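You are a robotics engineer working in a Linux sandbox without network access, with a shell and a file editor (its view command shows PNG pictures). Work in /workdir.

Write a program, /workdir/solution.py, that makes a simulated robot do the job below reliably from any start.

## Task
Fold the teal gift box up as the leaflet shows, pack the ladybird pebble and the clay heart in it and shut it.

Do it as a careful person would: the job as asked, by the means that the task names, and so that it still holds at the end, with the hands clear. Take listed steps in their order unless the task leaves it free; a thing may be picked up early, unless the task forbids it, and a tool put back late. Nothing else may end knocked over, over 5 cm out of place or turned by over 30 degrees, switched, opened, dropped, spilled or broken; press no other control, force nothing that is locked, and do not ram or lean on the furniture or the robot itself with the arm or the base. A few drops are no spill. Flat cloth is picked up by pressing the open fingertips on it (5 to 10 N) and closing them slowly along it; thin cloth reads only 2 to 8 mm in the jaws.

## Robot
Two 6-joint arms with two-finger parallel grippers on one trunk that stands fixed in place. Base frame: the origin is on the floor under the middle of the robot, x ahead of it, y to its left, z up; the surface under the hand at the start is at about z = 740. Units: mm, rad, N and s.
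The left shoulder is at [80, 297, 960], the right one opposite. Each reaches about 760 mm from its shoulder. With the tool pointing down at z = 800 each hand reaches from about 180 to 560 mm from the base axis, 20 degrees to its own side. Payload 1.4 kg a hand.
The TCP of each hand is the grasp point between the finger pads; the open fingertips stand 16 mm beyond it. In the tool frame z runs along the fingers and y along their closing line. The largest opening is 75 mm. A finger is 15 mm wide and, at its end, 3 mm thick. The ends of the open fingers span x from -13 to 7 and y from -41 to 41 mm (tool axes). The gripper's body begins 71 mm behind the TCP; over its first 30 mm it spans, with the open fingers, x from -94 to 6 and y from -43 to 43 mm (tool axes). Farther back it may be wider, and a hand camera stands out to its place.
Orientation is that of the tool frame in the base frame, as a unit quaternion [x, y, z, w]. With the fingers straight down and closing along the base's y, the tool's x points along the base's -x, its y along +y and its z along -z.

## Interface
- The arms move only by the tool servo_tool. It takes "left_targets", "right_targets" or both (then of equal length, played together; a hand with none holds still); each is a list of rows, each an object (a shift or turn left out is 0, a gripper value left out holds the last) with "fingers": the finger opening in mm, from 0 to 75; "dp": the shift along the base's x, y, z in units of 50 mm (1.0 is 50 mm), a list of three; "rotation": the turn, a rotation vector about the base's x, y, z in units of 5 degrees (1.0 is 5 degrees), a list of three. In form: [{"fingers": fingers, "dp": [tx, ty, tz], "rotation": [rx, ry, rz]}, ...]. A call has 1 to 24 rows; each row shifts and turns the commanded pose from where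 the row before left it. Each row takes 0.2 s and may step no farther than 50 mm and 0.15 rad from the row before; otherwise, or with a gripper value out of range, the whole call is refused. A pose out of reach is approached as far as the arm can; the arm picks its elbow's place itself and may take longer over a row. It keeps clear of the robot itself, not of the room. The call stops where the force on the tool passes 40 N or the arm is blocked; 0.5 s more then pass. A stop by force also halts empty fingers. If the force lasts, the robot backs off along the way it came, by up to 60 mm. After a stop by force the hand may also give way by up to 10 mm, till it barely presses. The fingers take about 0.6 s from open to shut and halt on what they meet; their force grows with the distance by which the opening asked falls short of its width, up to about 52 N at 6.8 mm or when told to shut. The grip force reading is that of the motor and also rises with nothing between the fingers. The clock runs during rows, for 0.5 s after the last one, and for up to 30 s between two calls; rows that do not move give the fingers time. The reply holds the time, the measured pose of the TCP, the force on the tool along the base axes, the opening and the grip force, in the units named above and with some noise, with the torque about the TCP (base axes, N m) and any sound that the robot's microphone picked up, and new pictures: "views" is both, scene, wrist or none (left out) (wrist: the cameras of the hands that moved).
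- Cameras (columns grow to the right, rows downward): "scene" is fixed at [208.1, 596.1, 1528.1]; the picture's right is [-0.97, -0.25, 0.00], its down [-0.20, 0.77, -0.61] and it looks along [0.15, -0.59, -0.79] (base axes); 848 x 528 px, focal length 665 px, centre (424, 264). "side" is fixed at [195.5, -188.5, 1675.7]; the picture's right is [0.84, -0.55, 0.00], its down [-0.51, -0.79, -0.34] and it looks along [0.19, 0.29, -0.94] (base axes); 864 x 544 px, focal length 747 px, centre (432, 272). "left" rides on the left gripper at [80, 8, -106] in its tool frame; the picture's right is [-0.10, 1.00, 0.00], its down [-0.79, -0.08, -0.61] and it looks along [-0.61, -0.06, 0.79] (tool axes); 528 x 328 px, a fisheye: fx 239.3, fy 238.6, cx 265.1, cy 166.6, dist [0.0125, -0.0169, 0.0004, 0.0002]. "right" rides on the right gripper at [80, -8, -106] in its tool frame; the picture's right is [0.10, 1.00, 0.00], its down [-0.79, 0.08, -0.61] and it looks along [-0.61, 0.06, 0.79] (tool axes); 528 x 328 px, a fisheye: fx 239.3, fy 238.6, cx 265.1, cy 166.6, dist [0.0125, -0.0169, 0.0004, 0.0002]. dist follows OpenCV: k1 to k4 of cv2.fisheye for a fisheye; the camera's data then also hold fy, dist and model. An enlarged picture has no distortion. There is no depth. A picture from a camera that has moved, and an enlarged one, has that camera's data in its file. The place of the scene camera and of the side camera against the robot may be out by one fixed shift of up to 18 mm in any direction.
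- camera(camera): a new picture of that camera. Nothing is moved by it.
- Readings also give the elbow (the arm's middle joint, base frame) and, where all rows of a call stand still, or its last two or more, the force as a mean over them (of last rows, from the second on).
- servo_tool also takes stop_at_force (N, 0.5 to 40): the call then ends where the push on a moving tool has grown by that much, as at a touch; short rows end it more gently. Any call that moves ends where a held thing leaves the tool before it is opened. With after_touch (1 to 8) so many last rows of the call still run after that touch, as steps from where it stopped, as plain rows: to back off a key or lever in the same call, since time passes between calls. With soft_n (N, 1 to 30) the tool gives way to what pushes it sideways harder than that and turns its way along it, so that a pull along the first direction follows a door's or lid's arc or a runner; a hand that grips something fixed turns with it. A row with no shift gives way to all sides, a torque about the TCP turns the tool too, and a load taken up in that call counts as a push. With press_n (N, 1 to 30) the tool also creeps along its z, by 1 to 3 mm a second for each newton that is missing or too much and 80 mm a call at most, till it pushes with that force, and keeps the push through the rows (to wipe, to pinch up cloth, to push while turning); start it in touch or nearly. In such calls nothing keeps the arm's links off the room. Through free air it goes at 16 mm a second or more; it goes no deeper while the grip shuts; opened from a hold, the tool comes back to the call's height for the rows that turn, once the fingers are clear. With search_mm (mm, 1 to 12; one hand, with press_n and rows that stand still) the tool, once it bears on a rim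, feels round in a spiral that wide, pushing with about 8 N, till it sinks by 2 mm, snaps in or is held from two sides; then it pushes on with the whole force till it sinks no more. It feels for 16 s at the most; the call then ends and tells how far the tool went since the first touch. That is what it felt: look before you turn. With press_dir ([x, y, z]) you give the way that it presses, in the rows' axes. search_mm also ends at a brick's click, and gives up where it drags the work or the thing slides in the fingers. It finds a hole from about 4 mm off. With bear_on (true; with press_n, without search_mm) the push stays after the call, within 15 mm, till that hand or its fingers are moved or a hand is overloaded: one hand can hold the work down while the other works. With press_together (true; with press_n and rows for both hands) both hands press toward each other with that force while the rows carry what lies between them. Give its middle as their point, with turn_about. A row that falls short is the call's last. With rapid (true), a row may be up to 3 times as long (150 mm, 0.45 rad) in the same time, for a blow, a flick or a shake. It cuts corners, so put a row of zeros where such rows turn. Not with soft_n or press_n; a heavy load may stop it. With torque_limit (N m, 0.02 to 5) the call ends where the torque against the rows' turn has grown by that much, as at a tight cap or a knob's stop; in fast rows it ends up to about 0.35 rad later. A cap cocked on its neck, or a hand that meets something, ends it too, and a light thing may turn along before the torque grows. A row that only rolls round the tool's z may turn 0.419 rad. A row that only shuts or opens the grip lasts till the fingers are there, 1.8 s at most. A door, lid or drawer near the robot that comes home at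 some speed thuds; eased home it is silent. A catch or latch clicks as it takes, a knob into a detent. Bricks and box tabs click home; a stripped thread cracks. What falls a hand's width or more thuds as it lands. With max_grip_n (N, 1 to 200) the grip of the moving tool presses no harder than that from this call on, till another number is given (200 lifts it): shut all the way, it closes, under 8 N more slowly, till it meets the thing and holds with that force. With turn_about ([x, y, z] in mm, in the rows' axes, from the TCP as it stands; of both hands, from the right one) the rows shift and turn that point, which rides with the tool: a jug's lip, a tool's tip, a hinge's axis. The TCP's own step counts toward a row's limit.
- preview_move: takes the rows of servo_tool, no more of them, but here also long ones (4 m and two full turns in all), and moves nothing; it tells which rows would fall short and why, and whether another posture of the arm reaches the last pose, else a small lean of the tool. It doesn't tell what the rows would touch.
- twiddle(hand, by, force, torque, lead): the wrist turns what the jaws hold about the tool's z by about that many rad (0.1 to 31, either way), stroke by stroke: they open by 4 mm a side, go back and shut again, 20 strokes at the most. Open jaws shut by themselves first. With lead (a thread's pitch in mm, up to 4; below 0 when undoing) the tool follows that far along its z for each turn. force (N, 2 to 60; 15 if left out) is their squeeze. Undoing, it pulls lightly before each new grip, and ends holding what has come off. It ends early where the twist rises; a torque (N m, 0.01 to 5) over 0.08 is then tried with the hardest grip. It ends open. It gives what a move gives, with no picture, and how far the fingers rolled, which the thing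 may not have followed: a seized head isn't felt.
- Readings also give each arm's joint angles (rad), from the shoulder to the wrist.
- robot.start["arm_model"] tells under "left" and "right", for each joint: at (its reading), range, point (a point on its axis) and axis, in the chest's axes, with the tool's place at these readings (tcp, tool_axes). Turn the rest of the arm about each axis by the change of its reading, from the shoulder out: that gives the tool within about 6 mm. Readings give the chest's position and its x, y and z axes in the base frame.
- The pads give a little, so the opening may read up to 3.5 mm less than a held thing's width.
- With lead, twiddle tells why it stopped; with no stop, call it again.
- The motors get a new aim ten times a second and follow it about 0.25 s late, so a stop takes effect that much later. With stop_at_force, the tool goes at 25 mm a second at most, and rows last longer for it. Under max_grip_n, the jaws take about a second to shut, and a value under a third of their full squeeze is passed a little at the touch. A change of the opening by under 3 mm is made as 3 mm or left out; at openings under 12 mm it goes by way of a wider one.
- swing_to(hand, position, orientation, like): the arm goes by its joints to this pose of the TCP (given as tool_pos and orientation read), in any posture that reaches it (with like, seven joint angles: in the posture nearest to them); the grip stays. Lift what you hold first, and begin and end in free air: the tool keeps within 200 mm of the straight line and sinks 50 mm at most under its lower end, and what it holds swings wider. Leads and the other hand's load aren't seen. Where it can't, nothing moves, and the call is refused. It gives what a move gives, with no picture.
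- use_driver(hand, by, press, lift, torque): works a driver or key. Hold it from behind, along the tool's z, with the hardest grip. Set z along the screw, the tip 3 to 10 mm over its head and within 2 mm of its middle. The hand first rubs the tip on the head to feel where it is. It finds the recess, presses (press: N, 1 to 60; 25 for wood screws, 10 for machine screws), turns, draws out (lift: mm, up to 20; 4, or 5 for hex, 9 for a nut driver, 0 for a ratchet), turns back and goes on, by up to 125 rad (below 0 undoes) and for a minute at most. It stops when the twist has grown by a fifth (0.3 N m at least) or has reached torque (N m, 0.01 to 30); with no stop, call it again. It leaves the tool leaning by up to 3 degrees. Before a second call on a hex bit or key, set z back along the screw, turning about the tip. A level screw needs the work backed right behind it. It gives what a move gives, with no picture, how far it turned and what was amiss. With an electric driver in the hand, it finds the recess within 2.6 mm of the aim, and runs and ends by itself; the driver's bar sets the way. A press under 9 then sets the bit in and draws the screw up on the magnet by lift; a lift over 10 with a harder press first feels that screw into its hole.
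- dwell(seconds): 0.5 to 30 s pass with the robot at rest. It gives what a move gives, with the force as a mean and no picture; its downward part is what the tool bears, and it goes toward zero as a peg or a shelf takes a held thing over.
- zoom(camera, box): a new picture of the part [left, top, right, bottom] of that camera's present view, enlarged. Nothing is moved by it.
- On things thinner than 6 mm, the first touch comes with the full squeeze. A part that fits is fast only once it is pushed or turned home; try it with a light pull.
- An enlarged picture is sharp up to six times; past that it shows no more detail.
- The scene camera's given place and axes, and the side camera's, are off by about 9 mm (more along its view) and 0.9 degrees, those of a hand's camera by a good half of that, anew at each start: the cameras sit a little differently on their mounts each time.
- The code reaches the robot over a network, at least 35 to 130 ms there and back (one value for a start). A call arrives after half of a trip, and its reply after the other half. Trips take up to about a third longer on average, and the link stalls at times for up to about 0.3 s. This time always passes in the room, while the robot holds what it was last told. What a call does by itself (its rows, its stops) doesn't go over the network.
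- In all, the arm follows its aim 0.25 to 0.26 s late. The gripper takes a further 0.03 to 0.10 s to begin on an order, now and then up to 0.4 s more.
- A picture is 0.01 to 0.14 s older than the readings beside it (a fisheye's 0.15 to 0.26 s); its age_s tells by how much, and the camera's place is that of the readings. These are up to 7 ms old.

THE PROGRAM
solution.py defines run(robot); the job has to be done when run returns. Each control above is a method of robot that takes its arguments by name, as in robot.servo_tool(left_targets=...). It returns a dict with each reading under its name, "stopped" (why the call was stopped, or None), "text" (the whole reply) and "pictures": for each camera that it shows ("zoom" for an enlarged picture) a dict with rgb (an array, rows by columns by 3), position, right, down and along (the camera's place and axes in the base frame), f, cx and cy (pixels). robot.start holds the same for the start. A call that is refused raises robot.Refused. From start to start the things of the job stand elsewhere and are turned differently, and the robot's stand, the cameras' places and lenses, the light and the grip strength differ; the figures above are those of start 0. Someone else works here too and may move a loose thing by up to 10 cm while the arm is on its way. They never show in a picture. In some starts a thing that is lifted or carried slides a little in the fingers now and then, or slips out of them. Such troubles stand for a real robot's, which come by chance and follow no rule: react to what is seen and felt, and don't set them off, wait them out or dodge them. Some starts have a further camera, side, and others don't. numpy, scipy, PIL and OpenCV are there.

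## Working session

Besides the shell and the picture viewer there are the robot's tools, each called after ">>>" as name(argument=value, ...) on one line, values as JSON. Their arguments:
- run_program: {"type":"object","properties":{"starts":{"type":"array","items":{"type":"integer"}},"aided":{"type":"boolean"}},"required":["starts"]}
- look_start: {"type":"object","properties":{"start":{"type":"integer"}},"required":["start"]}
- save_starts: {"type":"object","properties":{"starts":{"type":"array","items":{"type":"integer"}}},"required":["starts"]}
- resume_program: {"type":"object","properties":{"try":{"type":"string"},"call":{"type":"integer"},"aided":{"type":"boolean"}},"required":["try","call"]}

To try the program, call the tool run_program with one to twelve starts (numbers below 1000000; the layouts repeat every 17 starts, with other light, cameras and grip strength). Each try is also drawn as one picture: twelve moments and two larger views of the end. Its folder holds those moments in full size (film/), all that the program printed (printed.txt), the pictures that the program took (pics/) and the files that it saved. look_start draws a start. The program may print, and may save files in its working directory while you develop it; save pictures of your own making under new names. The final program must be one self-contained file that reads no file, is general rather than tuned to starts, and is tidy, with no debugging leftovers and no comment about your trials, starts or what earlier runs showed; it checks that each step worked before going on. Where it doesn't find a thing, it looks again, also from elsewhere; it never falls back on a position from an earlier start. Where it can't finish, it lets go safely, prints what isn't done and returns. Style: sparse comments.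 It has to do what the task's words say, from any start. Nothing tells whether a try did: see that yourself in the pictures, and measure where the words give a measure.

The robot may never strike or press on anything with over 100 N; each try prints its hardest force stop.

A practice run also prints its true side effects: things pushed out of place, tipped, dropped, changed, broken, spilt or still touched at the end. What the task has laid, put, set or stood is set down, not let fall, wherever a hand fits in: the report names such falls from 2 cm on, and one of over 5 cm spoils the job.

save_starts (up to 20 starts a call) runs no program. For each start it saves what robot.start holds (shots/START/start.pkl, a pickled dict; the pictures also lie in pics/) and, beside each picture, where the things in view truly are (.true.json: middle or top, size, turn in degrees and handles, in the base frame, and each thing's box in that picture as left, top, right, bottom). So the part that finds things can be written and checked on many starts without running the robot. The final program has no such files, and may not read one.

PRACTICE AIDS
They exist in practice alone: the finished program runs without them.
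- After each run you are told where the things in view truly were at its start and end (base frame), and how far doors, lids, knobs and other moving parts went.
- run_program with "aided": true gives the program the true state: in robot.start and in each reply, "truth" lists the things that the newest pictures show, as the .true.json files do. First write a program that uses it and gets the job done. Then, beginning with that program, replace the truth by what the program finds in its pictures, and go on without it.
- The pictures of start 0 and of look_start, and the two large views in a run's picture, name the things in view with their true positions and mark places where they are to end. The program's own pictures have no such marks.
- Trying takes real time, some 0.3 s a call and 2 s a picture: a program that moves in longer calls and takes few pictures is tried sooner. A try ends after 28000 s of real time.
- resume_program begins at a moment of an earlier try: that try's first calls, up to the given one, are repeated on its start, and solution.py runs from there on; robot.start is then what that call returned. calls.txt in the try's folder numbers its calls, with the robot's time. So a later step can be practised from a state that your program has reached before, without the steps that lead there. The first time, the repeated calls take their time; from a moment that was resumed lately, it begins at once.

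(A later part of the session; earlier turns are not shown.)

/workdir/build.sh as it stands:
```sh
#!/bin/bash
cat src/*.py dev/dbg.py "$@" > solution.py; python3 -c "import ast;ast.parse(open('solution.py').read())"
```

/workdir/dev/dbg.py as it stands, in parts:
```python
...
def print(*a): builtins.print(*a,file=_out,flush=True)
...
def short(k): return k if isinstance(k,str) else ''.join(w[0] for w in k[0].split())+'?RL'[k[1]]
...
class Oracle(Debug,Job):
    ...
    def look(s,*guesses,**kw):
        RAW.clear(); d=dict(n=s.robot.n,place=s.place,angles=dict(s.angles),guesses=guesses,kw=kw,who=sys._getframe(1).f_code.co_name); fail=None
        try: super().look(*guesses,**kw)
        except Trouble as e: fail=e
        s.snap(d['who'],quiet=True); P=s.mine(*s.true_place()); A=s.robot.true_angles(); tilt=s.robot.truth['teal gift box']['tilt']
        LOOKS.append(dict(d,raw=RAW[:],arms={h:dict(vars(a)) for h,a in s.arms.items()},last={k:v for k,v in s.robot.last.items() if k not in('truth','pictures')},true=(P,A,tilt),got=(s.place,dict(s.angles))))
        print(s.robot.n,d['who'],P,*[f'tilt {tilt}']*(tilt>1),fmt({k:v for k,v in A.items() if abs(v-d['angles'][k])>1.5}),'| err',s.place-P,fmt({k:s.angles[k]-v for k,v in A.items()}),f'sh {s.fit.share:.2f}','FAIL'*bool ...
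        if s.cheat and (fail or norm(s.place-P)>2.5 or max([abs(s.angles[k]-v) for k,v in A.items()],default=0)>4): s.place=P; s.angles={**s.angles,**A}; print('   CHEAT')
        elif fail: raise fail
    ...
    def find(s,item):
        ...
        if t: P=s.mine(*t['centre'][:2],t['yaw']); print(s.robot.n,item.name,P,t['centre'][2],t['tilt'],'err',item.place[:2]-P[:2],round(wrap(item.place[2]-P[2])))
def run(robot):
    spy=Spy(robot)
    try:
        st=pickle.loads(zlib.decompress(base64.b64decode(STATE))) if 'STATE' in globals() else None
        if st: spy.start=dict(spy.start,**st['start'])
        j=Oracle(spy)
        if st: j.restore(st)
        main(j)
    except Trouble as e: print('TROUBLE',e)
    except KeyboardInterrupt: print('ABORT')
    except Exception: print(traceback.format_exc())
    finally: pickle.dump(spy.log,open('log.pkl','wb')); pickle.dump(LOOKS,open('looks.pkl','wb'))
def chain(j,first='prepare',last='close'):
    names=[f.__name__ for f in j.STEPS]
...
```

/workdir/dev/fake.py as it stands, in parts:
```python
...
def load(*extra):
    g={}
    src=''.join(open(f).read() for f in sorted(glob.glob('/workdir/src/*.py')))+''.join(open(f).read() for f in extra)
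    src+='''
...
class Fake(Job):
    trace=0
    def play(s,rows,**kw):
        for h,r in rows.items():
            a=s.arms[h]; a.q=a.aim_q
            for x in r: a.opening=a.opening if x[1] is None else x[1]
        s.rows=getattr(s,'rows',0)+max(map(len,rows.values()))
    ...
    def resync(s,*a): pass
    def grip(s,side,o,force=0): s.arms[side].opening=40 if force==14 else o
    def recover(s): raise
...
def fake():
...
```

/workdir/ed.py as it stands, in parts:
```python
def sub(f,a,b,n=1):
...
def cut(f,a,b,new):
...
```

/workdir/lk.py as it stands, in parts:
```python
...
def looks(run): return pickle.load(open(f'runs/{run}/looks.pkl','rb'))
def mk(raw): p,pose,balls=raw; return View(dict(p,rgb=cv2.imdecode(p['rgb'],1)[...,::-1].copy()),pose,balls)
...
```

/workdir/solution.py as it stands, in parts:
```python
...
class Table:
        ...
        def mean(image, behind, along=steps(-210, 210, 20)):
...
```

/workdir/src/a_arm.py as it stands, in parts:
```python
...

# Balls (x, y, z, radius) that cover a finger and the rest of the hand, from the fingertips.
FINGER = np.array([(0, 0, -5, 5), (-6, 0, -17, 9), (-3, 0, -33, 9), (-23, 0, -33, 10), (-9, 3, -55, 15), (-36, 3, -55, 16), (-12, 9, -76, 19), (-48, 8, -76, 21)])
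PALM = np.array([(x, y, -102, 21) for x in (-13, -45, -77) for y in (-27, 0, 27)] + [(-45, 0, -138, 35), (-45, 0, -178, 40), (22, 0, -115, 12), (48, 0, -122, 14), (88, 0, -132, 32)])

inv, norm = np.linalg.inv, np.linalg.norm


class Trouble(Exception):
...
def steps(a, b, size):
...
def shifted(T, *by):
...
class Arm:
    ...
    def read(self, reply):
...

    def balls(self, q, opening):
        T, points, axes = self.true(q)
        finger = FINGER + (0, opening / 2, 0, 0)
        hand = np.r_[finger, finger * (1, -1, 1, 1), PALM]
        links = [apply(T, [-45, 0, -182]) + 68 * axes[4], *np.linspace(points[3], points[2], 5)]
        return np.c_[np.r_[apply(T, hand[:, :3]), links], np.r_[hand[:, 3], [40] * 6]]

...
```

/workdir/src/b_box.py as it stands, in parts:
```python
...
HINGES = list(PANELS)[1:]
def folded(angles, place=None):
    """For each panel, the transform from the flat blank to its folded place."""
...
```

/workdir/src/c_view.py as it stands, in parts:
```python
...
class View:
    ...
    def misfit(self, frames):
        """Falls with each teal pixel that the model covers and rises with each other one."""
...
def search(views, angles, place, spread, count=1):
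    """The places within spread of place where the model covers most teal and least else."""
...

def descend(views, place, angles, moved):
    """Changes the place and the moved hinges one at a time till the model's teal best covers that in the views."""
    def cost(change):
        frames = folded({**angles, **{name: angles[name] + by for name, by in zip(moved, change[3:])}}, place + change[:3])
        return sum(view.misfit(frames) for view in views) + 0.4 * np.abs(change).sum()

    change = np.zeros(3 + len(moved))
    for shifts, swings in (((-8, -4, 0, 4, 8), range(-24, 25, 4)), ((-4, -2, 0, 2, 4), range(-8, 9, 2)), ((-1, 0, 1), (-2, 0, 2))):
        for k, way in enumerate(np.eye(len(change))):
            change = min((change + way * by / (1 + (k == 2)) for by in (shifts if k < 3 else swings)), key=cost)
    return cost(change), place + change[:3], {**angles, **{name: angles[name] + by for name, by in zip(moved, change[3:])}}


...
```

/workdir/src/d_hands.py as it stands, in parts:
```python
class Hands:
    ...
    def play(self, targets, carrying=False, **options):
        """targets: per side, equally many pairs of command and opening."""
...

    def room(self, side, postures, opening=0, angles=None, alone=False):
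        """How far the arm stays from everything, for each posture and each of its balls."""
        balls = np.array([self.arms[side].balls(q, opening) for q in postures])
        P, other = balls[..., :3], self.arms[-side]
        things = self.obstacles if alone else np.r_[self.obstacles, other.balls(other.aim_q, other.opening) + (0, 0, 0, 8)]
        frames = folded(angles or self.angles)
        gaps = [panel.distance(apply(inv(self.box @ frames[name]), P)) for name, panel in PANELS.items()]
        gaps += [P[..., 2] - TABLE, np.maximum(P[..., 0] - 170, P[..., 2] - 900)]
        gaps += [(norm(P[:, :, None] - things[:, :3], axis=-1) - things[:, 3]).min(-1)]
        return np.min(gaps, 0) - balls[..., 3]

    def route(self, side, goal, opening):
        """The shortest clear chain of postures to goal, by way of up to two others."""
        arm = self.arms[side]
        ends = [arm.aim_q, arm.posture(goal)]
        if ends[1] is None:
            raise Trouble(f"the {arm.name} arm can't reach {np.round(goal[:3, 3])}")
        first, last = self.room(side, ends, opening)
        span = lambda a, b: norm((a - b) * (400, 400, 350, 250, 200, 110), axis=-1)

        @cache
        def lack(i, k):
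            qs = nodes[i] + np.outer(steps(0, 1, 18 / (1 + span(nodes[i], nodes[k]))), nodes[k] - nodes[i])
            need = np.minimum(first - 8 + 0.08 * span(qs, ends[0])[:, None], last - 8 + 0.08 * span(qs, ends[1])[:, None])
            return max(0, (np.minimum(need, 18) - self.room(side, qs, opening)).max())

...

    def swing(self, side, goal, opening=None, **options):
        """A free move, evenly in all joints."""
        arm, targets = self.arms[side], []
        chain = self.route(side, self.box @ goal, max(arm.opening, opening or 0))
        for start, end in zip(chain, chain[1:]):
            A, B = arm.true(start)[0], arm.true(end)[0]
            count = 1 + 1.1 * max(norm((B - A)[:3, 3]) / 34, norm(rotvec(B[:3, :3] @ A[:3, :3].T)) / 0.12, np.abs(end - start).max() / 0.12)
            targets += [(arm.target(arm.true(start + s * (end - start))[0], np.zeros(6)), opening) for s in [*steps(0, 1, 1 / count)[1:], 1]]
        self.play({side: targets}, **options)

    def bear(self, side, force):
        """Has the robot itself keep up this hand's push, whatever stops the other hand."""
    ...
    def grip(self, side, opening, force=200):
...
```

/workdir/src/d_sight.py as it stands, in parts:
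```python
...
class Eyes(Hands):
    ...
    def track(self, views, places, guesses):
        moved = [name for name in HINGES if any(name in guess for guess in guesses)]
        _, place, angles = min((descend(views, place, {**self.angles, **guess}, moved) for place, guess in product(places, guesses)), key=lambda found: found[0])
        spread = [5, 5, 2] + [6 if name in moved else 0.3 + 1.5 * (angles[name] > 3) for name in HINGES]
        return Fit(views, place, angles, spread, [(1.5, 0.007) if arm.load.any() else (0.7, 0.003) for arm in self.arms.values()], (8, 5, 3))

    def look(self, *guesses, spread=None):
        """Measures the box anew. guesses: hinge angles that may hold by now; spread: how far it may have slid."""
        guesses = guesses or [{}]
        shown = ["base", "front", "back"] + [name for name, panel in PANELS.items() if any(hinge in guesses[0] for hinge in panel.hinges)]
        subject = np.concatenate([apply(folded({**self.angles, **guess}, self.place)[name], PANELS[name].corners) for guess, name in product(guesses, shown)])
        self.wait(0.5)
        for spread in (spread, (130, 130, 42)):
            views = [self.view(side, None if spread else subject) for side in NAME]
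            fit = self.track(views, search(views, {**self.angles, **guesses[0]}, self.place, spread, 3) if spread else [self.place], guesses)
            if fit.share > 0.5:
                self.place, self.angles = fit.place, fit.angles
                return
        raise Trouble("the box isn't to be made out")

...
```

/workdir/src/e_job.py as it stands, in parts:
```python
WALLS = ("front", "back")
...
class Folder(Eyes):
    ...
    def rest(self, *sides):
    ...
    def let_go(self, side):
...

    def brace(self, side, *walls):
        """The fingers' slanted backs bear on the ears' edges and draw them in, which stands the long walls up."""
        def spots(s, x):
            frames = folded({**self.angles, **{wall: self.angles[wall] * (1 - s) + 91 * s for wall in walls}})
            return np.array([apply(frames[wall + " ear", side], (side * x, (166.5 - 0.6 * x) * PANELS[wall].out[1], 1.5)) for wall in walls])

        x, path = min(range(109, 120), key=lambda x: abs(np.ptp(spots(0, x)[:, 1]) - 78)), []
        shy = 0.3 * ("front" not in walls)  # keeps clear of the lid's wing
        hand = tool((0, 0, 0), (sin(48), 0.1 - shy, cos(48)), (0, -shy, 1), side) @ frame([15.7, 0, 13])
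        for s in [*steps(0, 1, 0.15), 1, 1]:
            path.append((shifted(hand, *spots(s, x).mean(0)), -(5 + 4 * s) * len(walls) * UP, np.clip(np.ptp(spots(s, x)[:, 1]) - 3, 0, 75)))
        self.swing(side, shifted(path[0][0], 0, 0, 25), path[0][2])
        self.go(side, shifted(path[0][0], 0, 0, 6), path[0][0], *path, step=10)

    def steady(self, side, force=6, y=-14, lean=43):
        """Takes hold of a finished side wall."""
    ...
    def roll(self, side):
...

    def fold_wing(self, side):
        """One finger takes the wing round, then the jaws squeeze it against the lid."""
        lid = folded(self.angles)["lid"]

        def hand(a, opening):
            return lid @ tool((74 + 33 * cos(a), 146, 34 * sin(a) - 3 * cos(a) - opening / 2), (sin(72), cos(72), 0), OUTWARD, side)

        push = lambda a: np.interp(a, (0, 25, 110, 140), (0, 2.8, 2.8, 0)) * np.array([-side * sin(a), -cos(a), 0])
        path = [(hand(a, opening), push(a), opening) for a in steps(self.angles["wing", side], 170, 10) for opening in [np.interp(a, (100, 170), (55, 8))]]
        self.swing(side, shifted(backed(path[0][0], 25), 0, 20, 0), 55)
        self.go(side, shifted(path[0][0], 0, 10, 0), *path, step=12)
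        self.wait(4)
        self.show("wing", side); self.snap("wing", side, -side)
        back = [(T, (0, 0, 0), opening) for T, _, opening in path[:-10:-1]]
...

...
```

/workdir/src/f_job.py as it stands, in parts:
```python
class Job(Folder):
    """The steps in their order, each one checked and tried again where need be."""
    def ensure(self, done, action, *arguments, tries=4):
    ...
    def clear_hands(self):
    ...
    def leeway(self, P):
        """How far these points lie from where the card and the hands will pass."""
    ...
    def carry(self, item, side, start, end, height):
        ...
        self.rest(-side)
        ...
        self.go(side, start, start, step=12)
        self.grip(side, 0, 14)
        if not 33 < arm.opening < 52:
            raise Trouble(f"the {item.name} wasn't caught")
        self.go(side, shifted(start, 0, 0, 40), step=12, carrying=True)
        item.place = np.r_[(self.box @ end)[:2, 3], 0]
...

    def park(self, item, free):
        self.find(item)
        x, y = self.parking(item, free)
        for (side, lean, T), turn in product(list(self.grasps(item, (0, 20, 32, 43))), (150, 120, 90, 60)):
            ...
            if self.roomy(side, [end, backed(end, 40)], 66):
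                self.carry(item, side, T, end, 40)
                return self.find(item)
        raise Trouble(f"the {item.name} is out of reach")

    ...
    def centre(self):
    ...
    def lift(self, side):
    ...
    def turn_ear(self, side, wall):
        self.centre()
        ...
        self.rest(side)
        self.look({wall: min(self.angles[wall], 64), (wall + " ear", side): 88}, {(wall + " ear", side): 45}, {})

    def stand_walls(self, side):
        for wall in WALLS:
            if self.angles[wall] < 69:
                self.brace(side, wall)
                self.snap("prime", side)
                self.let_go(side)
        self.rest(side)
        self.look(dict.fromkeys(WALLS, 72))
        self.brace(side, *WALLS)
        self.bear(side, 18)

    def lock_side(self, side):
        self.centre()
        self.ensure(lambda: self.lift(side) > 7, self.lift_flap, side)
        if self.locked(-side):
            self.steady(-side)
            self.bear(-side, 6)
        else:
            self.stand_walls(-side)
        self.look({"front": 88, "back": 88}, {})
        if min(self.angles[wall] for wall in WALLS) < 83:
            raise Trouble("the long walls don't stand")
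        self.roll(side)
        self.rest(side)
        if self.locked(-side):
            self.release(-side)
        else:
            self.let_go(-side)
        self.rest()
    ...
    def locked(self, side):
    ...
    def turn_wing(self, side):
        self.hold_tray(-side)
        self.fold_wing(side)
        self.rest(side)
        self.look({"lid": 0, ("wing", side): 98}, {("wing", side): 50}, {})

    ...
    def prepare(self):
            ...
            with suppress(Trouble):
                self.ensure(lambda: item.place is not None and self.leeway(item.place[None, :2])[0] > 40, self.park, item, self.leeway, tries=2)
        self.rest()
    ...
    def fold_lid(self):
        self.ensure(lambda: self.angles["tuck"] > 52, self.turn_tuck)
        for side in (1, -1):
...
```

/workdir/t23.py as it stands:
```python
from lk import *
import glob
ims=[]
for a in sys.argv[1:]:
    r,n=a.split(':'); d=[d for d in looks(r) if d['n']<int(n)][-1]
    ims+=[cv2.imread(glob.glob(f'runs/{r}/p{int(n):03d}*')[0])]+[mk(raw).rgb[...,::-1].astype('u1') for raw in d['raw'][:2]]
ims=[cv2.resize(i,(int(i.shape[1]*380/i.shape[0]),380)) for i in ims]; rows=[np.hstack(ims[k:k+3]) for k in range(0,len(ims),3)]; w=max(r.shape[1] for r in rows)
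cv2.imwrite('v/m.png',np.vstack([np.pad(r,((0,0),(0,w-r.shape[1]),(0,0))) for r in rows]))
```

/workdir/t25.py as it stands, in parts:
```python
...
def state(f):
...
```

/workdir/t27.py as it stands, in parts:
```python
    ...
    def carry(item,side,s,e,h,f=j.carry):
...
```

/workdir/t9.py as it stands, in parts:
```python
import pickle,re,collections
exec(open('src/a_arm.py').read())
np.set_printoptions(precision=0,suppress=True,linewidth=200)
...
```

```bash
cd /workdir && cp -r src bak/src_1200 && python3 sm.py 105 'CHEAT|rouble|TROUBLE|FAIL|>>|pebble|heart|Error' 40 | cut -c1-150
```

```text
== runs/105_start0
86 ladybird pebble [353 325 -64] 751 0 err [0.1 1.9] 4
99 ladybird pebble [511 316 -34] 751 0 err [ 3.1 -0.2] 4
103 clay heart [ 391 -164 -148] 748 0 err [1.3 0.1] -2
276 turn_ear [419 0.3 -88] front=73 back=59 beR=100 | beR=-47  CHEAT
305 turn_ear [418 0.2 -88] beL=99 feR=95 iR=20 | feR=5 beR=7 wR=3  CHEAT
343 lock_side [418 0.1 -88] front=89 back=89 iL=20 | err [ 2.5 1.4 -0.1] beL=4  CHEAT
 >> 352 heard: click
365 lock_side [420 0.1 -87] beL=98 |  CHEAT
 >> 384 heard: click
401 lock_side [423 -0.6 -88] | err [2.6 0.7 0. ]  CHEAT
405 ladybird pebble [511 316 -34] 751 0 err [ 5.2 -1.8] 4
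421 ladybird pebble 796
428 clay heart [ 491 -206 -198] 748 0 err [2.2 0. ] 0
444 clay heart 1328
472 turn_tuck [421 -1.6 -88] tuck=68 | err [2.8 0.2 0.1] tuck=-7  CHEAT
483 turn_wing [421 -1.1 -88] tuck=64 | err [ 2.7 0.1 -0.3] tuck=4  CHEAT
511 turn_wing [423 -0.5 -88] tuck=67 | err [2.6 0. 0.3] tuck=-3  CHEAT
== runs/105_start3
86 ladybird pebble [ 291 338 -168] 751 0 err [-0.1 1.6] 7
99 ladybird pebble [ 511 296 -231] 751 0 err [1.3 1.4] 172
103 clay heart [ 395 -111 -32] 748 0 err [ 1.3 -0.3] 3
116 clay heart [ 523 -254 -12] 748 0 err [ 0.3 -0.1] 1
302 turn_ear [417 1. -92] beL=97 | feR=12  CHEAT
339 lock_side [418 1.2 -92] front=76 back=92 feL=102 beL=99 wL=-7 iL=20 | err [ 2. 1.5 -0.3] front=-2 wL=7  CHEAT
trouble: the long walls don't stand
348 recover [417 0.9 -92] feL=100 | wL=-6  CHEAT
360 lock_side [417 1.2 -92] front=84 back=92 feL=103 wL=-4 | err [ 2.5 0.8 -0.3] front=-3 wL=3  CHEAT
 >> 372 heard: click
387 lock_side [421 1.2 -92] feL=101 | err [2.7 0.1 0.2] wL=-3  CHEAT
396 lock_side [421 3.5 -92] beL=97 | err [2.6 0. 0.2]  CHEAT
 >> 409 heard: click
424 lock_side [424 1.8 -92] | err [ 2.7 0.1 -0.2]  CHEAT
428 ladybird pebble [ 511 296 -231] 751 0 err [1. 1.3] 172
445 ladybird pebble 996
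449 clay heart [ 523 -254 -12] 748 0 err [ 0.9 -0.7] 1
465 clay heart 1240
479 hold_tray [424 1.6 -92] | err [ 2.5 -0.4 -0. ]  CHEAT
507 turn_tuck [424 1.4 -92] tuck=49 | err [ 2.5 0.7 -0.2]  CHEAT
521 turn_tuck [424 1.3 -92] tuck=59 | err [ 2.8 0.6 -0.2] tuck=-4  CHEAT
532 turn_wing [424 1.5 -92] tuck=57 | err [ 3.1 0.4 -0.4] tuck=2  CHEAT
== runs/105_start5
281 turn_ear [417 1.3 -90] beL=100 | feR=7 beR=4  CHEAT
 >> 333 heard: click
357 lock_side [420 3.7 -88] iL=21 | err [ 2.5 -0.9 0.3]  CHEAT
 >> 366 heard: click
385 ladybird pebble [416 362 -28] 751 0 err [-0.7 0.6] -2
401 ladybird pebble 932
405 clay heart [ 570 -202 -131] 748 0 err [ 0.9 -0.2] -1
422 clay heart 1428
476 turn_wing [421 1. -90] | err [ 2.6 0.1 -0.1] tuck=-2  CHEAT
== runs/105_start10
86 ladybird pebble [ 399 199 -149] 751 0 err [-1.6 1. ] 0
100 ladybird pebble [568 218 60] 751 0 err [-1.5 2.5] -174
104 clay heart [ 347 -264 -179] 748 0 err [ 0.3 -0.4] 0
162 push [ 410 -14 -225 ] | err [ 0.4 0.4 360]  CHEAT
406 turn_ear [420 -21 -89] beL=100 | feR=11  CHEAT
443 lock_side [421 -22 -89 ] front=78 back=93 beL=103 wL=-8 iL=20 | wL=8  CHEAT
trouble: the long walls don't stand
452 recover [421 -21 -89] feL=100 beL=100 | wL=-6  CHEAT
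 >> 477 heard: click
 >> 509 stopped in row 18 (left hand): the force on the tool passed its limit at 44 N
 >> 515 heard: click
535 ladybird pebble [568 218 60] 751 0 err [-2.3 1.7] -174
552 ladybird pebble 920
559 clay heart [ 380 -278 -205] 748 0 err [-0.5 -0.2] 2
575 clay heart 1412
== runs/105_start16
86 ladybird pebble [502 272 7.9] 751 0 err [0.2 1.1] 178
99 ladybird pebble [519 308 -28] 751 0 err [0.5 1.1] -2
103 clay heart [ 468 -184 -72] 748 0 err [-0. -0.3] 0
116 clay heart [ 515 -301 -12] 748 0 err [-0.5 -0.9] 0
350 turn_ear [421 1.3 -90] beL=97 | feR=7  CHEAT
 >> 397 heard: click
 >> 435 heard: click
454 ladybird pebble [519 308 -28] 751 0 err [0.5 1.5] -2
470 ladybird pebble 812
474 clay heart [ 515 -301 -12] 748 0 err [-0.3 -1.2] 0
490 clay heart 876
547 turn_tuck [424 -1.6 -90] tuck=61 | tuck=-4  CHEAT
586 turn_wing [424 -1.1 -90] tuck=59 | err [ 2.2 -1.2 0.1]  CHEAT
```

```bash
cd /workdir && rm -f v/m.png; python3 mont.py v/m.png 5 380 $(for s in 0 3 5 10 16; do ls runs/105_start$s/p*shut_lid.jpg | tail -1; done); python3 sm.py 105 'shut_lid|turn_tuck' 6 | cut -c1-130
```

```text
== runs/105_start0
472 turn_tuck [421 -1.6 -88] tuck=68 | err [2.8 0.2 0.1] tuck=-7  CHEAT
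526 shut_lid [423 -0.7 -89 ]
545 shut_lid [423 -1.3 -89 ]
== runs/105_start3
493 turn_tuck [424 1.5 -92] tuck=46 | err [ 2.3 0.5 -0.1]
507 turn_tuck [424 1.4 -92] tuck=49 | err [ 2.5 0.7 -0.2]  CHEAT
521 turn_tuck [424 1.3 -92] tuck=59 | err [ 2.8 0.6 -0.2] tuck=-4  CHEAT
575 shut_lid [424 1.2 -92]
594 shut_lid [427 0.8 -90]
== runs/105_start5
451 turn_tuck [422 0.3 -90 ] tuck=36 | err [ 2.3 0.3 -0.2]
465 turn_tuck [421 0.3 -90] tuck=58 | err [ 2.1 0.9 -0.1] tuck=-2
519 shut_lid [421 2.3 -90]
538 shut_lid [421 1.9 -89]
== runs/105_start10
603 turn_tuck [427 -22 -88] tuck=37
617 turn_tuck [427 -22 -88] tuck=57 | tuck=-2
672 shut_lid [427 -21 -87]
691 shut_lid [428 -21 -87 ]
== runs/105_start16
519 turn_tuck [424 -1.6 -90] back=91 tuck=40
533 turn_tuck [424 -1.6 -90] tuck=53 | tuck=-4
547 turn_tuck [424 -1.6 -90] tuck=61 | tuck=-4  CHEAT
601 shut_lid [424 -0.9 -90]
620 shut_lid [425 -1. -90]
```

View /workdir/v/m.png

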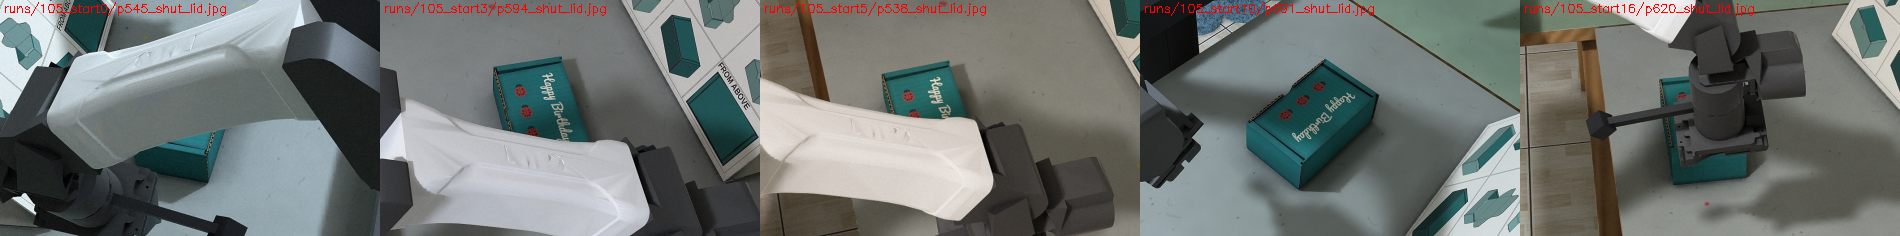

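```bash
cd /workdir && sed -n 9,16p runs/105_start0/out.txt | cut -c1-170; sed -n 9,16p runs/105_start10/out.txt | cut -c1-170; cat lk.py; rm -f v/m.png; python3 lk.py 105_start0 276
```

```text
103 clay heart [ 391.7 -164.6 -148.1] 748.0 0 err [1.3 0.1] -2
  >> 109 stopped in row 7 (right hand): the held thing left the tool; the commanded pose is now the measured one
trouble: a move was cut short (stopped in row 7 (right hand): the held thing left the tool; the commanded pose is now the measured one)
119 recover [265.5  98.5 -55.1]  | err [ 1.  -0.  -0.1]  sh 0.82 
125 prepare [265.5  98.5 -55.1]  | err [ 1.1 -0.1 -0.1]  sh 0.82 
MARK parked 125 t=175 cpu=16
137 push [302.8  -6.6 -86. ]  | err [ 0.6 -0.1  0.2]  sh 0.96 
MARK prepare 137 t=201 cpu=17
104 clay heart [ 347.9 -264.2 -179.7] 748.0 0 err [ 0.3 -0.4] 0
  >> 110 stopped in row 1 (right hand): the held thing left the tool; the commanded pose is now the measured one
trouble: a move was cut short (stopped in row 1 (right hand): the held thing left the tool; the commanded pose is now the measured one)
120 recover [501.  -54.3  89.7]  | err [-0.2  0.2  0.1]  sh 0.72 
126 prepare [501.  -54.3  89.7]  | err [-0.   0.2  0.1]  sh 0.71 
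MARK parked 126 t=182 cpu=17
138 push [463.  -46.   89.3]  | err [ 0.8 -0.4  0.1]  sh 0.94 
150 push [432.4 -40.4  89.3]  | err [ 1.  -0.3  0.2]  sh 0.93 
# lk.py RUN n n ... : overlay of looks
from t15 import *
def looks(run): return pickle.load(open(f'runs/{run}/looks.pkl','rb'))
def mk(raw): p,pose,balls=raw; return View(dict(p,rgb=cv2.imdecode(p['rgb'],1)[...,::-1].copy()),pose,balls)
def tile(ims,cols,w=420):
    ims=[cv2.resize(i,(w,int(w*i.shape[0]/i.shape[1])),interpolation=cv2.INTER_AREA) for i in ims]; rows=[]
    for k in range(0,len(ims),cols):
        r=ims[k:k+cols]; h=max(i.shape[0] for i in r); rows.append(np.hstack([np.pad(i,((0,h-i.shape[0]),(0,0),(0,0))) for i in r]+[np.zeros((h,w*(cols-len(r)),3),'u1')]))
    cv2.imwrite('v/m.png',np.vstack(rows))
if __name__=='__main__':
    L=looks(sys.argv[1]); ims=[]
    for n in sys.argv[2:]:
        d=[d for d in L if d['n']<int(n)][-1]
        for raw in d['raw'][:2]:
            im=overlay(mk(raw),folded(d['got'][1],d['got'][0])); cv2.putText(im,f"{n} {d['who']}",(5,20),0,.6,(0,0,255),2); ims.append(im)
    tile(ims,4)
```

View /workdir/v/m.png

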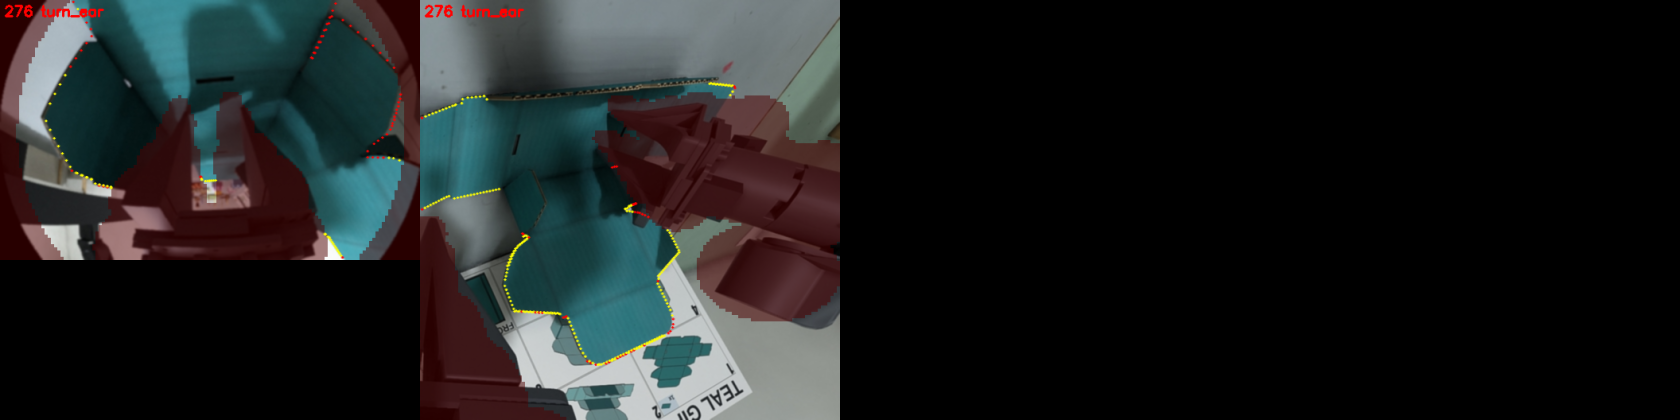

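```bash
cd /workdir && cat > t19.py <<'E'
from lk import *
for r,a,b in (('105_start0',105,110),('105_start10',106,111),('105_start16',105,110)):
  for e in pickle.load(open(f'runs/{r}/log.pkl','rb')):
    if a<e['n']<=b and 'time' in e['r']: x=e['r']; print(r,e['n'],x['time'],x['right_tool_pos'],x['right_opening'],x['right_gripper_force'])
d=[d for d in looks('105_start0') if d['n']<276][-1]; views=[mk(r) for r in d['raw'][:2]]
moved=[n for n in HINGES if any(n in g for g in d['guesses'])]
for g in d['guesses']:
    c,p,a=descend(views,d['place'],{**d['angles'],**g},moved); print(round(c),p,[round(a[m]) for m in moved],[round(v.misfit(folded(a,p))) for v in views])
A={**d['angles'],**d['true'][1]}; print(d['true'][0],[round(A[m]) for m in moved],[round(v.misfit(folded(A,d['place']))) for v in views],{short(k):(round(d['angles'][k]),round(A[k])) for k in A if abs(A[k]-d['angles'][k])>2})
E
python3 t19.py
```

```text
105_start0 106 154.9 [409.7, -156.4, 762.8] 66.0 0.0
105_start0 107 158.0 [407.8, -157.7, 760.8] 40.9 9.4
105_start0 108 159.4 [408.1, -157.7, 797.2] 40.9 9.8
105_start0 109 162.0 [506.6, -254.1, 805.3] 18.0 0.1
105_start0 110 163.2 [506.5, -253.6, 805.3] 0.0 0.0
105_start10 107 163.1 [360.7, -270.5, 763.5] 65.8 0.0
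105_start10 108 166.1 [357.6, -270.2, 761.4] 40.6 8.3
105_start10 109 167.4 [359.0, -269.8, 801.0] 39.0 0.1
105_start10 110 168.8 [366.4, -269.2, 806.0] 21.0 0.1
105_start10 111 170.0 [365.9, -269.5, 805.7] 0.0 0.1
105_start16 106 161.5 [468.1, -186.0, 764.3] 66.4 0.2
105_start16 107 164.7 [467.5, -186.1, 761.7] 39.8 14.2
105_start16 108 166.1 [465.9, -186.5, 797.2] 39.8 13.6
105_start16 109 169.6 [508.9, -304.4, 803.5] 39.8 13.8
105_start16 110 171.4 [507.5, -305.5, 760.4] 39.8 13.6
-10806 [418.4  -0.6 -88.1] [56, 102] [-7385, -3431]
-10811 [419.4  -0.6 -88.1] [57, 53] [-7383, -3437]
-10745 [419.4  -0.6 -88.1] [57, 34] [-7383, -3381]
[419.1   0.3 -88.2] [59, 100] [-7275, -3470] {'front': (75, 73), 'back': (67, 59), 'beR': (0, 100)}
```

```bash
cd /workdir && grep -h -E "prime|stand_walls|lock_side" runs/105_start{3,10,0,5,16}/out.txt | grep -v "front=89" | cut -c1-130 | grep -E "prime|stand|front=" ; rm -f v/m.png; python3 t23.py 105_start3:339 105_start10:443 105_start0:343
```

```text
322   prime [421.0, 7.0, 741.0] -92.0 0 front=93 feL=103 iL=20
326   prime [421.0, 7.0, 741.0] -92.0 0 front=74 back=93 beL=99 iL=20
332 stand_walls [417.8   1.1 -92.4] iL=20 | err [ 1.1  0.5 -0. ] iL=3 sh 0.95 
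339 lock_side [418.1   1.2 -92.3] front=76 back=92 lid=-2 feL=102 beL=99 wL=-7 iL=20 | err [ 2.   1.5 -0.3] front=-2 lid=2 feL=-2 
353 stand_walls [417.8   0.9 -92.4]  | err [ 0.9  0.8 -0. ]  sh 0.93 
360 lock_side [417.9   1.2 -92.3] front=84 back=92 feL=103 beL=94 wL=-4 | err [ 2.5  0.8 -0.3] front=-3 feL=-3 beL=3 wL=3 sh 0.81 
426   prime [429.0, -26.0, 741.0] -90.0 0 front=93
430   prime [430.0, -26.0, 741.0] -89.0 0 front=75 back=93 beL=103
436 stand_walls [421.2 -21.8 -89.1]  | err [0.5 0.1 0.1] feL=2 wL=2 iL=3 sh 0.92 
443 lock_side [421.6 -22.  -89. ] front=78 back=93 lid=-2 beL=103 wL=-8 iL=20 | err [ 0.9  1.4 -0.2] lid=2 wL=8 iL=3 sh 0.80 
457 stand_walls [421.2 -21.8 -89.1]  | err [ 0.4 -0.1  0.1]  sh 0.94 
464 lock_side [421.6 -22.1 -89. ] front=84 back=92 feL=104 beL=99 wL=-5 | err [ 1.   1.2 -0.1] feL=-3 beL=2 wL=4 sh 0.85 
326   prime [429.0, 0.0, 741.0] -88.0 0 front=93
330   prime [429.0, 0.0, 741.0] -88.0 0 front=73 back=93
336 stand_walls [419.    0.4 -88.2]  | err [ 1.4  0.6 -0. ] iL=2 sh 0.91 
302   prime [423.0, 2.0, 741.0] -90.0 0 front=93 feL=102
306   prime [424.0, 3.0, 741.0] -90.0 0 front=74 back=93 beL=102
312 stand_walls [418.1   1.6 -90.2]  | err [ 1.1 -0.2  0. ] iL=3 sh 0.94 
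319 lock_side [417.9   1.9 -90.4] front=90 back=86 feL=103 beL=97 iL=21 | err [ 2.2  0.6 -0. ] feL=-2 beL=2 iL=2 sh 0.85 
371   prime [422.0, -4.0, 741.0] -91.0 0 front=93 feL=101
375   prime [422.0, -4.0, 741.0] -91.0 0 front=73 back=93
381 stand_walls [421.7   0.9 -90.2]  | err [-0.  -0.2 -0. ] iL=2 sh 0.94 
388 lock_side [421.5   1.  -90.2] front=90 back=87 beL=93 iL=19 | err [ 0.8  0.2 -0. ] beL=2 iL=2 sh 0.86 
```

View /workdir/v/m.png

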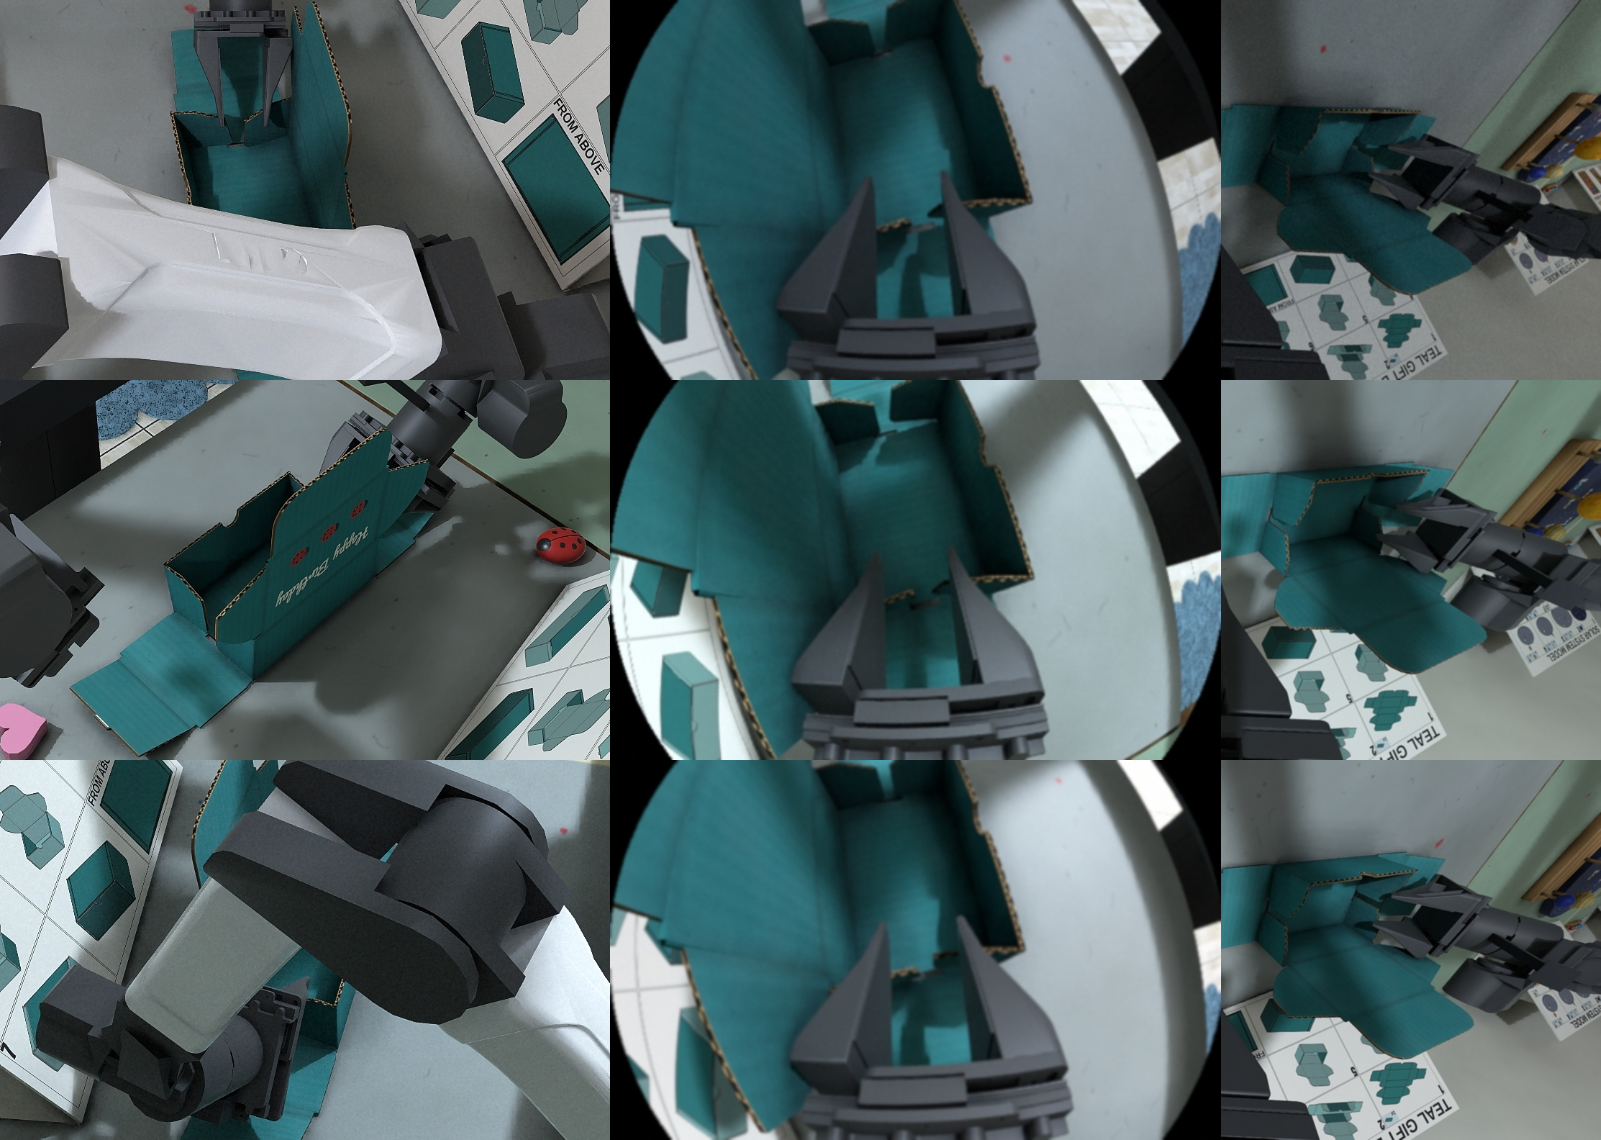

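```bash
cd /workdir && python3 - <<'E'
from ed import *
E,F,H,S,A='src/e_job.py','src/f_job.py','src/d_hands.py','src/d_sight.py','src/a_arm.py'
sub(E,'def brace(self, side, *walls):','def brace(self, side, walls, bias=0):')
sub(E,'shifted(hand, *spots(s, x).mean(0))','shifted(hand, *spots(s, x).mean(0) + (0, bias, 0))')
sub(E,'def fold_wing(self, side):','def fold_wing(self, side, end):')
sub(E,'steps(self.angles["wing", side], 170, 10)','steps(self.angles["wing", side], end, 10)')
sub(F,'self.fold_wing(side)','self.fold_wing(side, 165 + 2.5 * self.attempt)')
sub(F,'("wing", side): 98}','("wing", side): 94}')
cut(F,'    def stand_walls','        self.roll(side)','''    def stand_walls(self, side):
        for wall in WALLS:
            if self.angles[wall] < 69:
                self.brace(side, [wall])
                self.let_go(side)
        bias = -2
        for _ in range(3):
            self.rest(side)
            self.look(dict.fromkeys(WALLS, 73))
            self.brace(side, WALLS, bias)
            self.bear(side, 18)
            self.look(dict.fromkeys(WALLS, 88), {})
            if min(self.angles[wall] for wall in WALLS) > 83:
                return
            bias += 0.35 * (self.angles["front"] - self.angles["back"])
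            self.let_go(side)
        raise Trouble("the long walls don't stand")

    def lock_side(self, side):
        self.centre()
        self.ensure(lambda: self.lift(side) > 7, self.lift_flap, side)
        if self.locked(-side):
            self.steady(-side)
            self.bear(-side, 6)
            self.look()
        else:
            self.stand_walls(-side)
''')
sub(F,'(wall + " ear", side): 88}','(wall + " ear", side): 97}')
sub(F,'self.angles["tuck"] > 52, self.turn_tuck)','self.angles["tuck"] > 52, self.turn_tuck, tries=6)')
sub(F,'self.grip(side, 0, 14)','self.grip(side, 0, 24)')
sub('dev/fake.py','force==14','force==24')
sub(F,'shifted(start, 0, 0, 40), step=12','shifted(start, 0, 0, 25), step=12')
sub(F,'''    def park(self, item, free):
        self.find(item)
''','''    def out_of_way(self, item):
        self.find(item)
        return self.leeway(item.place[None, :2])[0] > 40

    def park(self, item, free):
''')
sub(F,'''                self.carry(item, side, T, end, 40)
                return self.find(item)
''','''                return self.carry(item, side, T, end, 30)
''')
sub(F,'lambda: item.place is not None and self.leeway(item.place[None, :2])[0] > 40','lambda: self.out_of_way(item)')
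sub(A,'def balls(self, q, opening):','def balls(self, q, opening, carrying=False):')
sub(A,'finger * (1, -1, 1, 1), PALM]','finger * (1, -1, 1, 1), PALM, CARGO[:carrying]]')
sub(A,'\n\ninv, norm =','\nCARGO = np.array([(0, 0, -5, 22)])\n\ninv, norm =')
sub(A,'that cover a finger and the rest of the hand, from the fingertips.','that cover a finger, the rest of the hand and a carried thing, from the fingertips.')
sub(H,'opening=0, angles=None, alone=False','opening=0, carrying=False, alone=False')
sub(H,'.balls(q, opening) for q','.balls(q, opening, carrying) for q')
sub(H,'folded(angles or self.angles)','folded(self.angles)')
sub(H,'def route(self, side, goal, opening):','def route(self, side, goal, opening, carrying):')
sub(H,'self.room(side, ends, opening)','self.room(side, ends, opening, carrying)')
sub(H,'self.room(side, qs, opening)','self.room(side, qs, opening, carrying)')
sub(H,'def swing(self, side, goal, opening=None, **options):','def swing(self, side, goal, opening=None, carrying=False):')
sub(H,'max(arm.opening, opening or 0))','max(arm.opening, opening or 0), carrying)')
sub(H,'self.play({side: targets}, **options)','self.play({side: targets}, carrying)')
sub(S,'''        _, place, angles = min((descend(views, place, {**self.angles, **guess}, moved) for place, guess in product(places, guesses)), key=lambda found: found[0])
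''','''        found = [descend(views, place, {**self.angles, **guess}, moved, 15 * rank) for place in places for rank, guess in enumerate(guesses)]
        _, place, angles = min(found, key=lambda state: state[0])
''')
sub(S,'guesses: hinge angles that may hold by now;','guesses: hinge angles that may hold by now, likeliest first;')
sub('src/c_view.py','def descend(views, place, angles, moved):','def descend(views, place, angles, moved, doubt):')
sub('src/c_view.py','    return cost(change), place','    return cost(change) + doubt, place')
sub('dev/dbg.py',"""'| err',s.place-P,""","""'| err',(s.place-P+180)%360-180,""")
sub('dev/dbg.py',"'FAIL'*bool(fail))","'FAIL'*bool(fail),'BAD'*bool(norm((s.place-P+180)%360-180)>4 or max([abs(s.angles[k]-v) for k,v in A.items()],default=0)>8))")
open('src/g_run.py','w').write('''

def run(robot):
    job, undone = Job(robot), dict(Job.STEPS)
    try:
        for step in Job.STEPS:
            step(job)
            del undone[step]
    except (Trouble, robot.Refused) as trouble:
        print(f"Stopped because {trouble}. Not done: {', '.join(undone.values())}.")
        with suppress(robot.Refused):
            job.clear_hands()
''')
E
cat > final.py <<'E'
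import glob,re,ast
s=''.join(open(f).read() for f in sorted(glob.glob('src/*.py')))
s=re.sub(r'(?m)^ *(self\.(show|snap|mark|note)\(|print\("trouble:"|self\.shade = ).*\n','',s)
assert not re.search(r'self\.(show|snap|mark|note)\(',s); ast.parse(s); open('solution.py','w').write(s); print(s.count('\n'),'lines')
E
python3 final.py; cat > dev/x2.py <<'E'
def main(j): j.patience=6; chain(j)
E
./build.sh dev/x2.py; export OMP_NUM_THREADS=1; python3 t27.py 0 7 1 > v/a.txt 2>&1 & python3 t27.py 8 10 11 > v/b.txt 2>&1; wait; cat v/a.txt v/b.txt | cut -c1-220
```

```text
1473 lines
  FAIL ['visit', 'swing'] Fake.play() takes 2 positional arguments but 3 were given
Traceback (most recent call last):
  File "/workdir/t27.py", line 27, in <module>
    print(st,j.station,j.outset,*log,{k:v for k,v in worst.items() if v[0]<25})
             ^^^^^^^^^
AttributeError: 'Fake' object has no attribute 'station'
  FAIL ['visit', 'swing'] Fake.play() takes 2 positional arguments but 3 were given
Traceback (most recent call last):
  File "/workdir/t27.py", line 27, in <module>
    print(st,j.station,j.outset,*log,{k:v for k,v in worst.items() if v[0]<25})
             ^^^^^^^^^
AttributeError: 'Fake' object has no attribute 'station'
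```

```bash
cd /workdir && sed -i 's/def play(s,rows,\*\*kw)/def play(s,rows,*a,**kw)/' dev/fake.py; export OMP_NUM_THREADS=1; python3 t27.py 0 7 1 > v/a.txt 2>&1 & python3 t27.py 8 10 11 > v/b.txt 2>&1; wait; cat v/a.txt v/b.txt | cut -c1-220
```

```text
0 [420.   0. -90.] [300. -20. -90.] ladyL0>[510. 320.] clayR0>[ 506. -286.] ladyL32>[429.  32.] clayR32>[427. -15.] {'fold_earl': (4, 24)}
7 [420.   0. -90.] [350.   0. -90.] ladyL0>[510. 300.] ladyL32>[429.  26.] clayR0>[ 474. -304.] clayR32>[431. -32.] {}
1 [420.   0. -90.] [370.   0. -90.] ladyL32>[429.  28.] clayR32>[427. -19.] {}
8 [410. -40. -90.] [280. -80. -90.] ladyL0>[500. 210.] clayR0>[ 504. -334.] ladyL32>[419.  -8.] clayR32>[421. -65.] {'carryl': (10, 30), 'fold_earl': (1, 22), 'fold_wingl': (21, 6)}
10 [420. -20. -90.] [350. -40. -90.] ladyL0>[570. 220.] clayR0>[ 506. -326.] ladyL32>[429.  11.] clayR32>[427. -35.] {}
11 [420.   0. -90.] [390. -50. -90.] clayR0>[ 544. -249.] ladyL32>[429.  34.] clayR32>[427. -12.] {}
```

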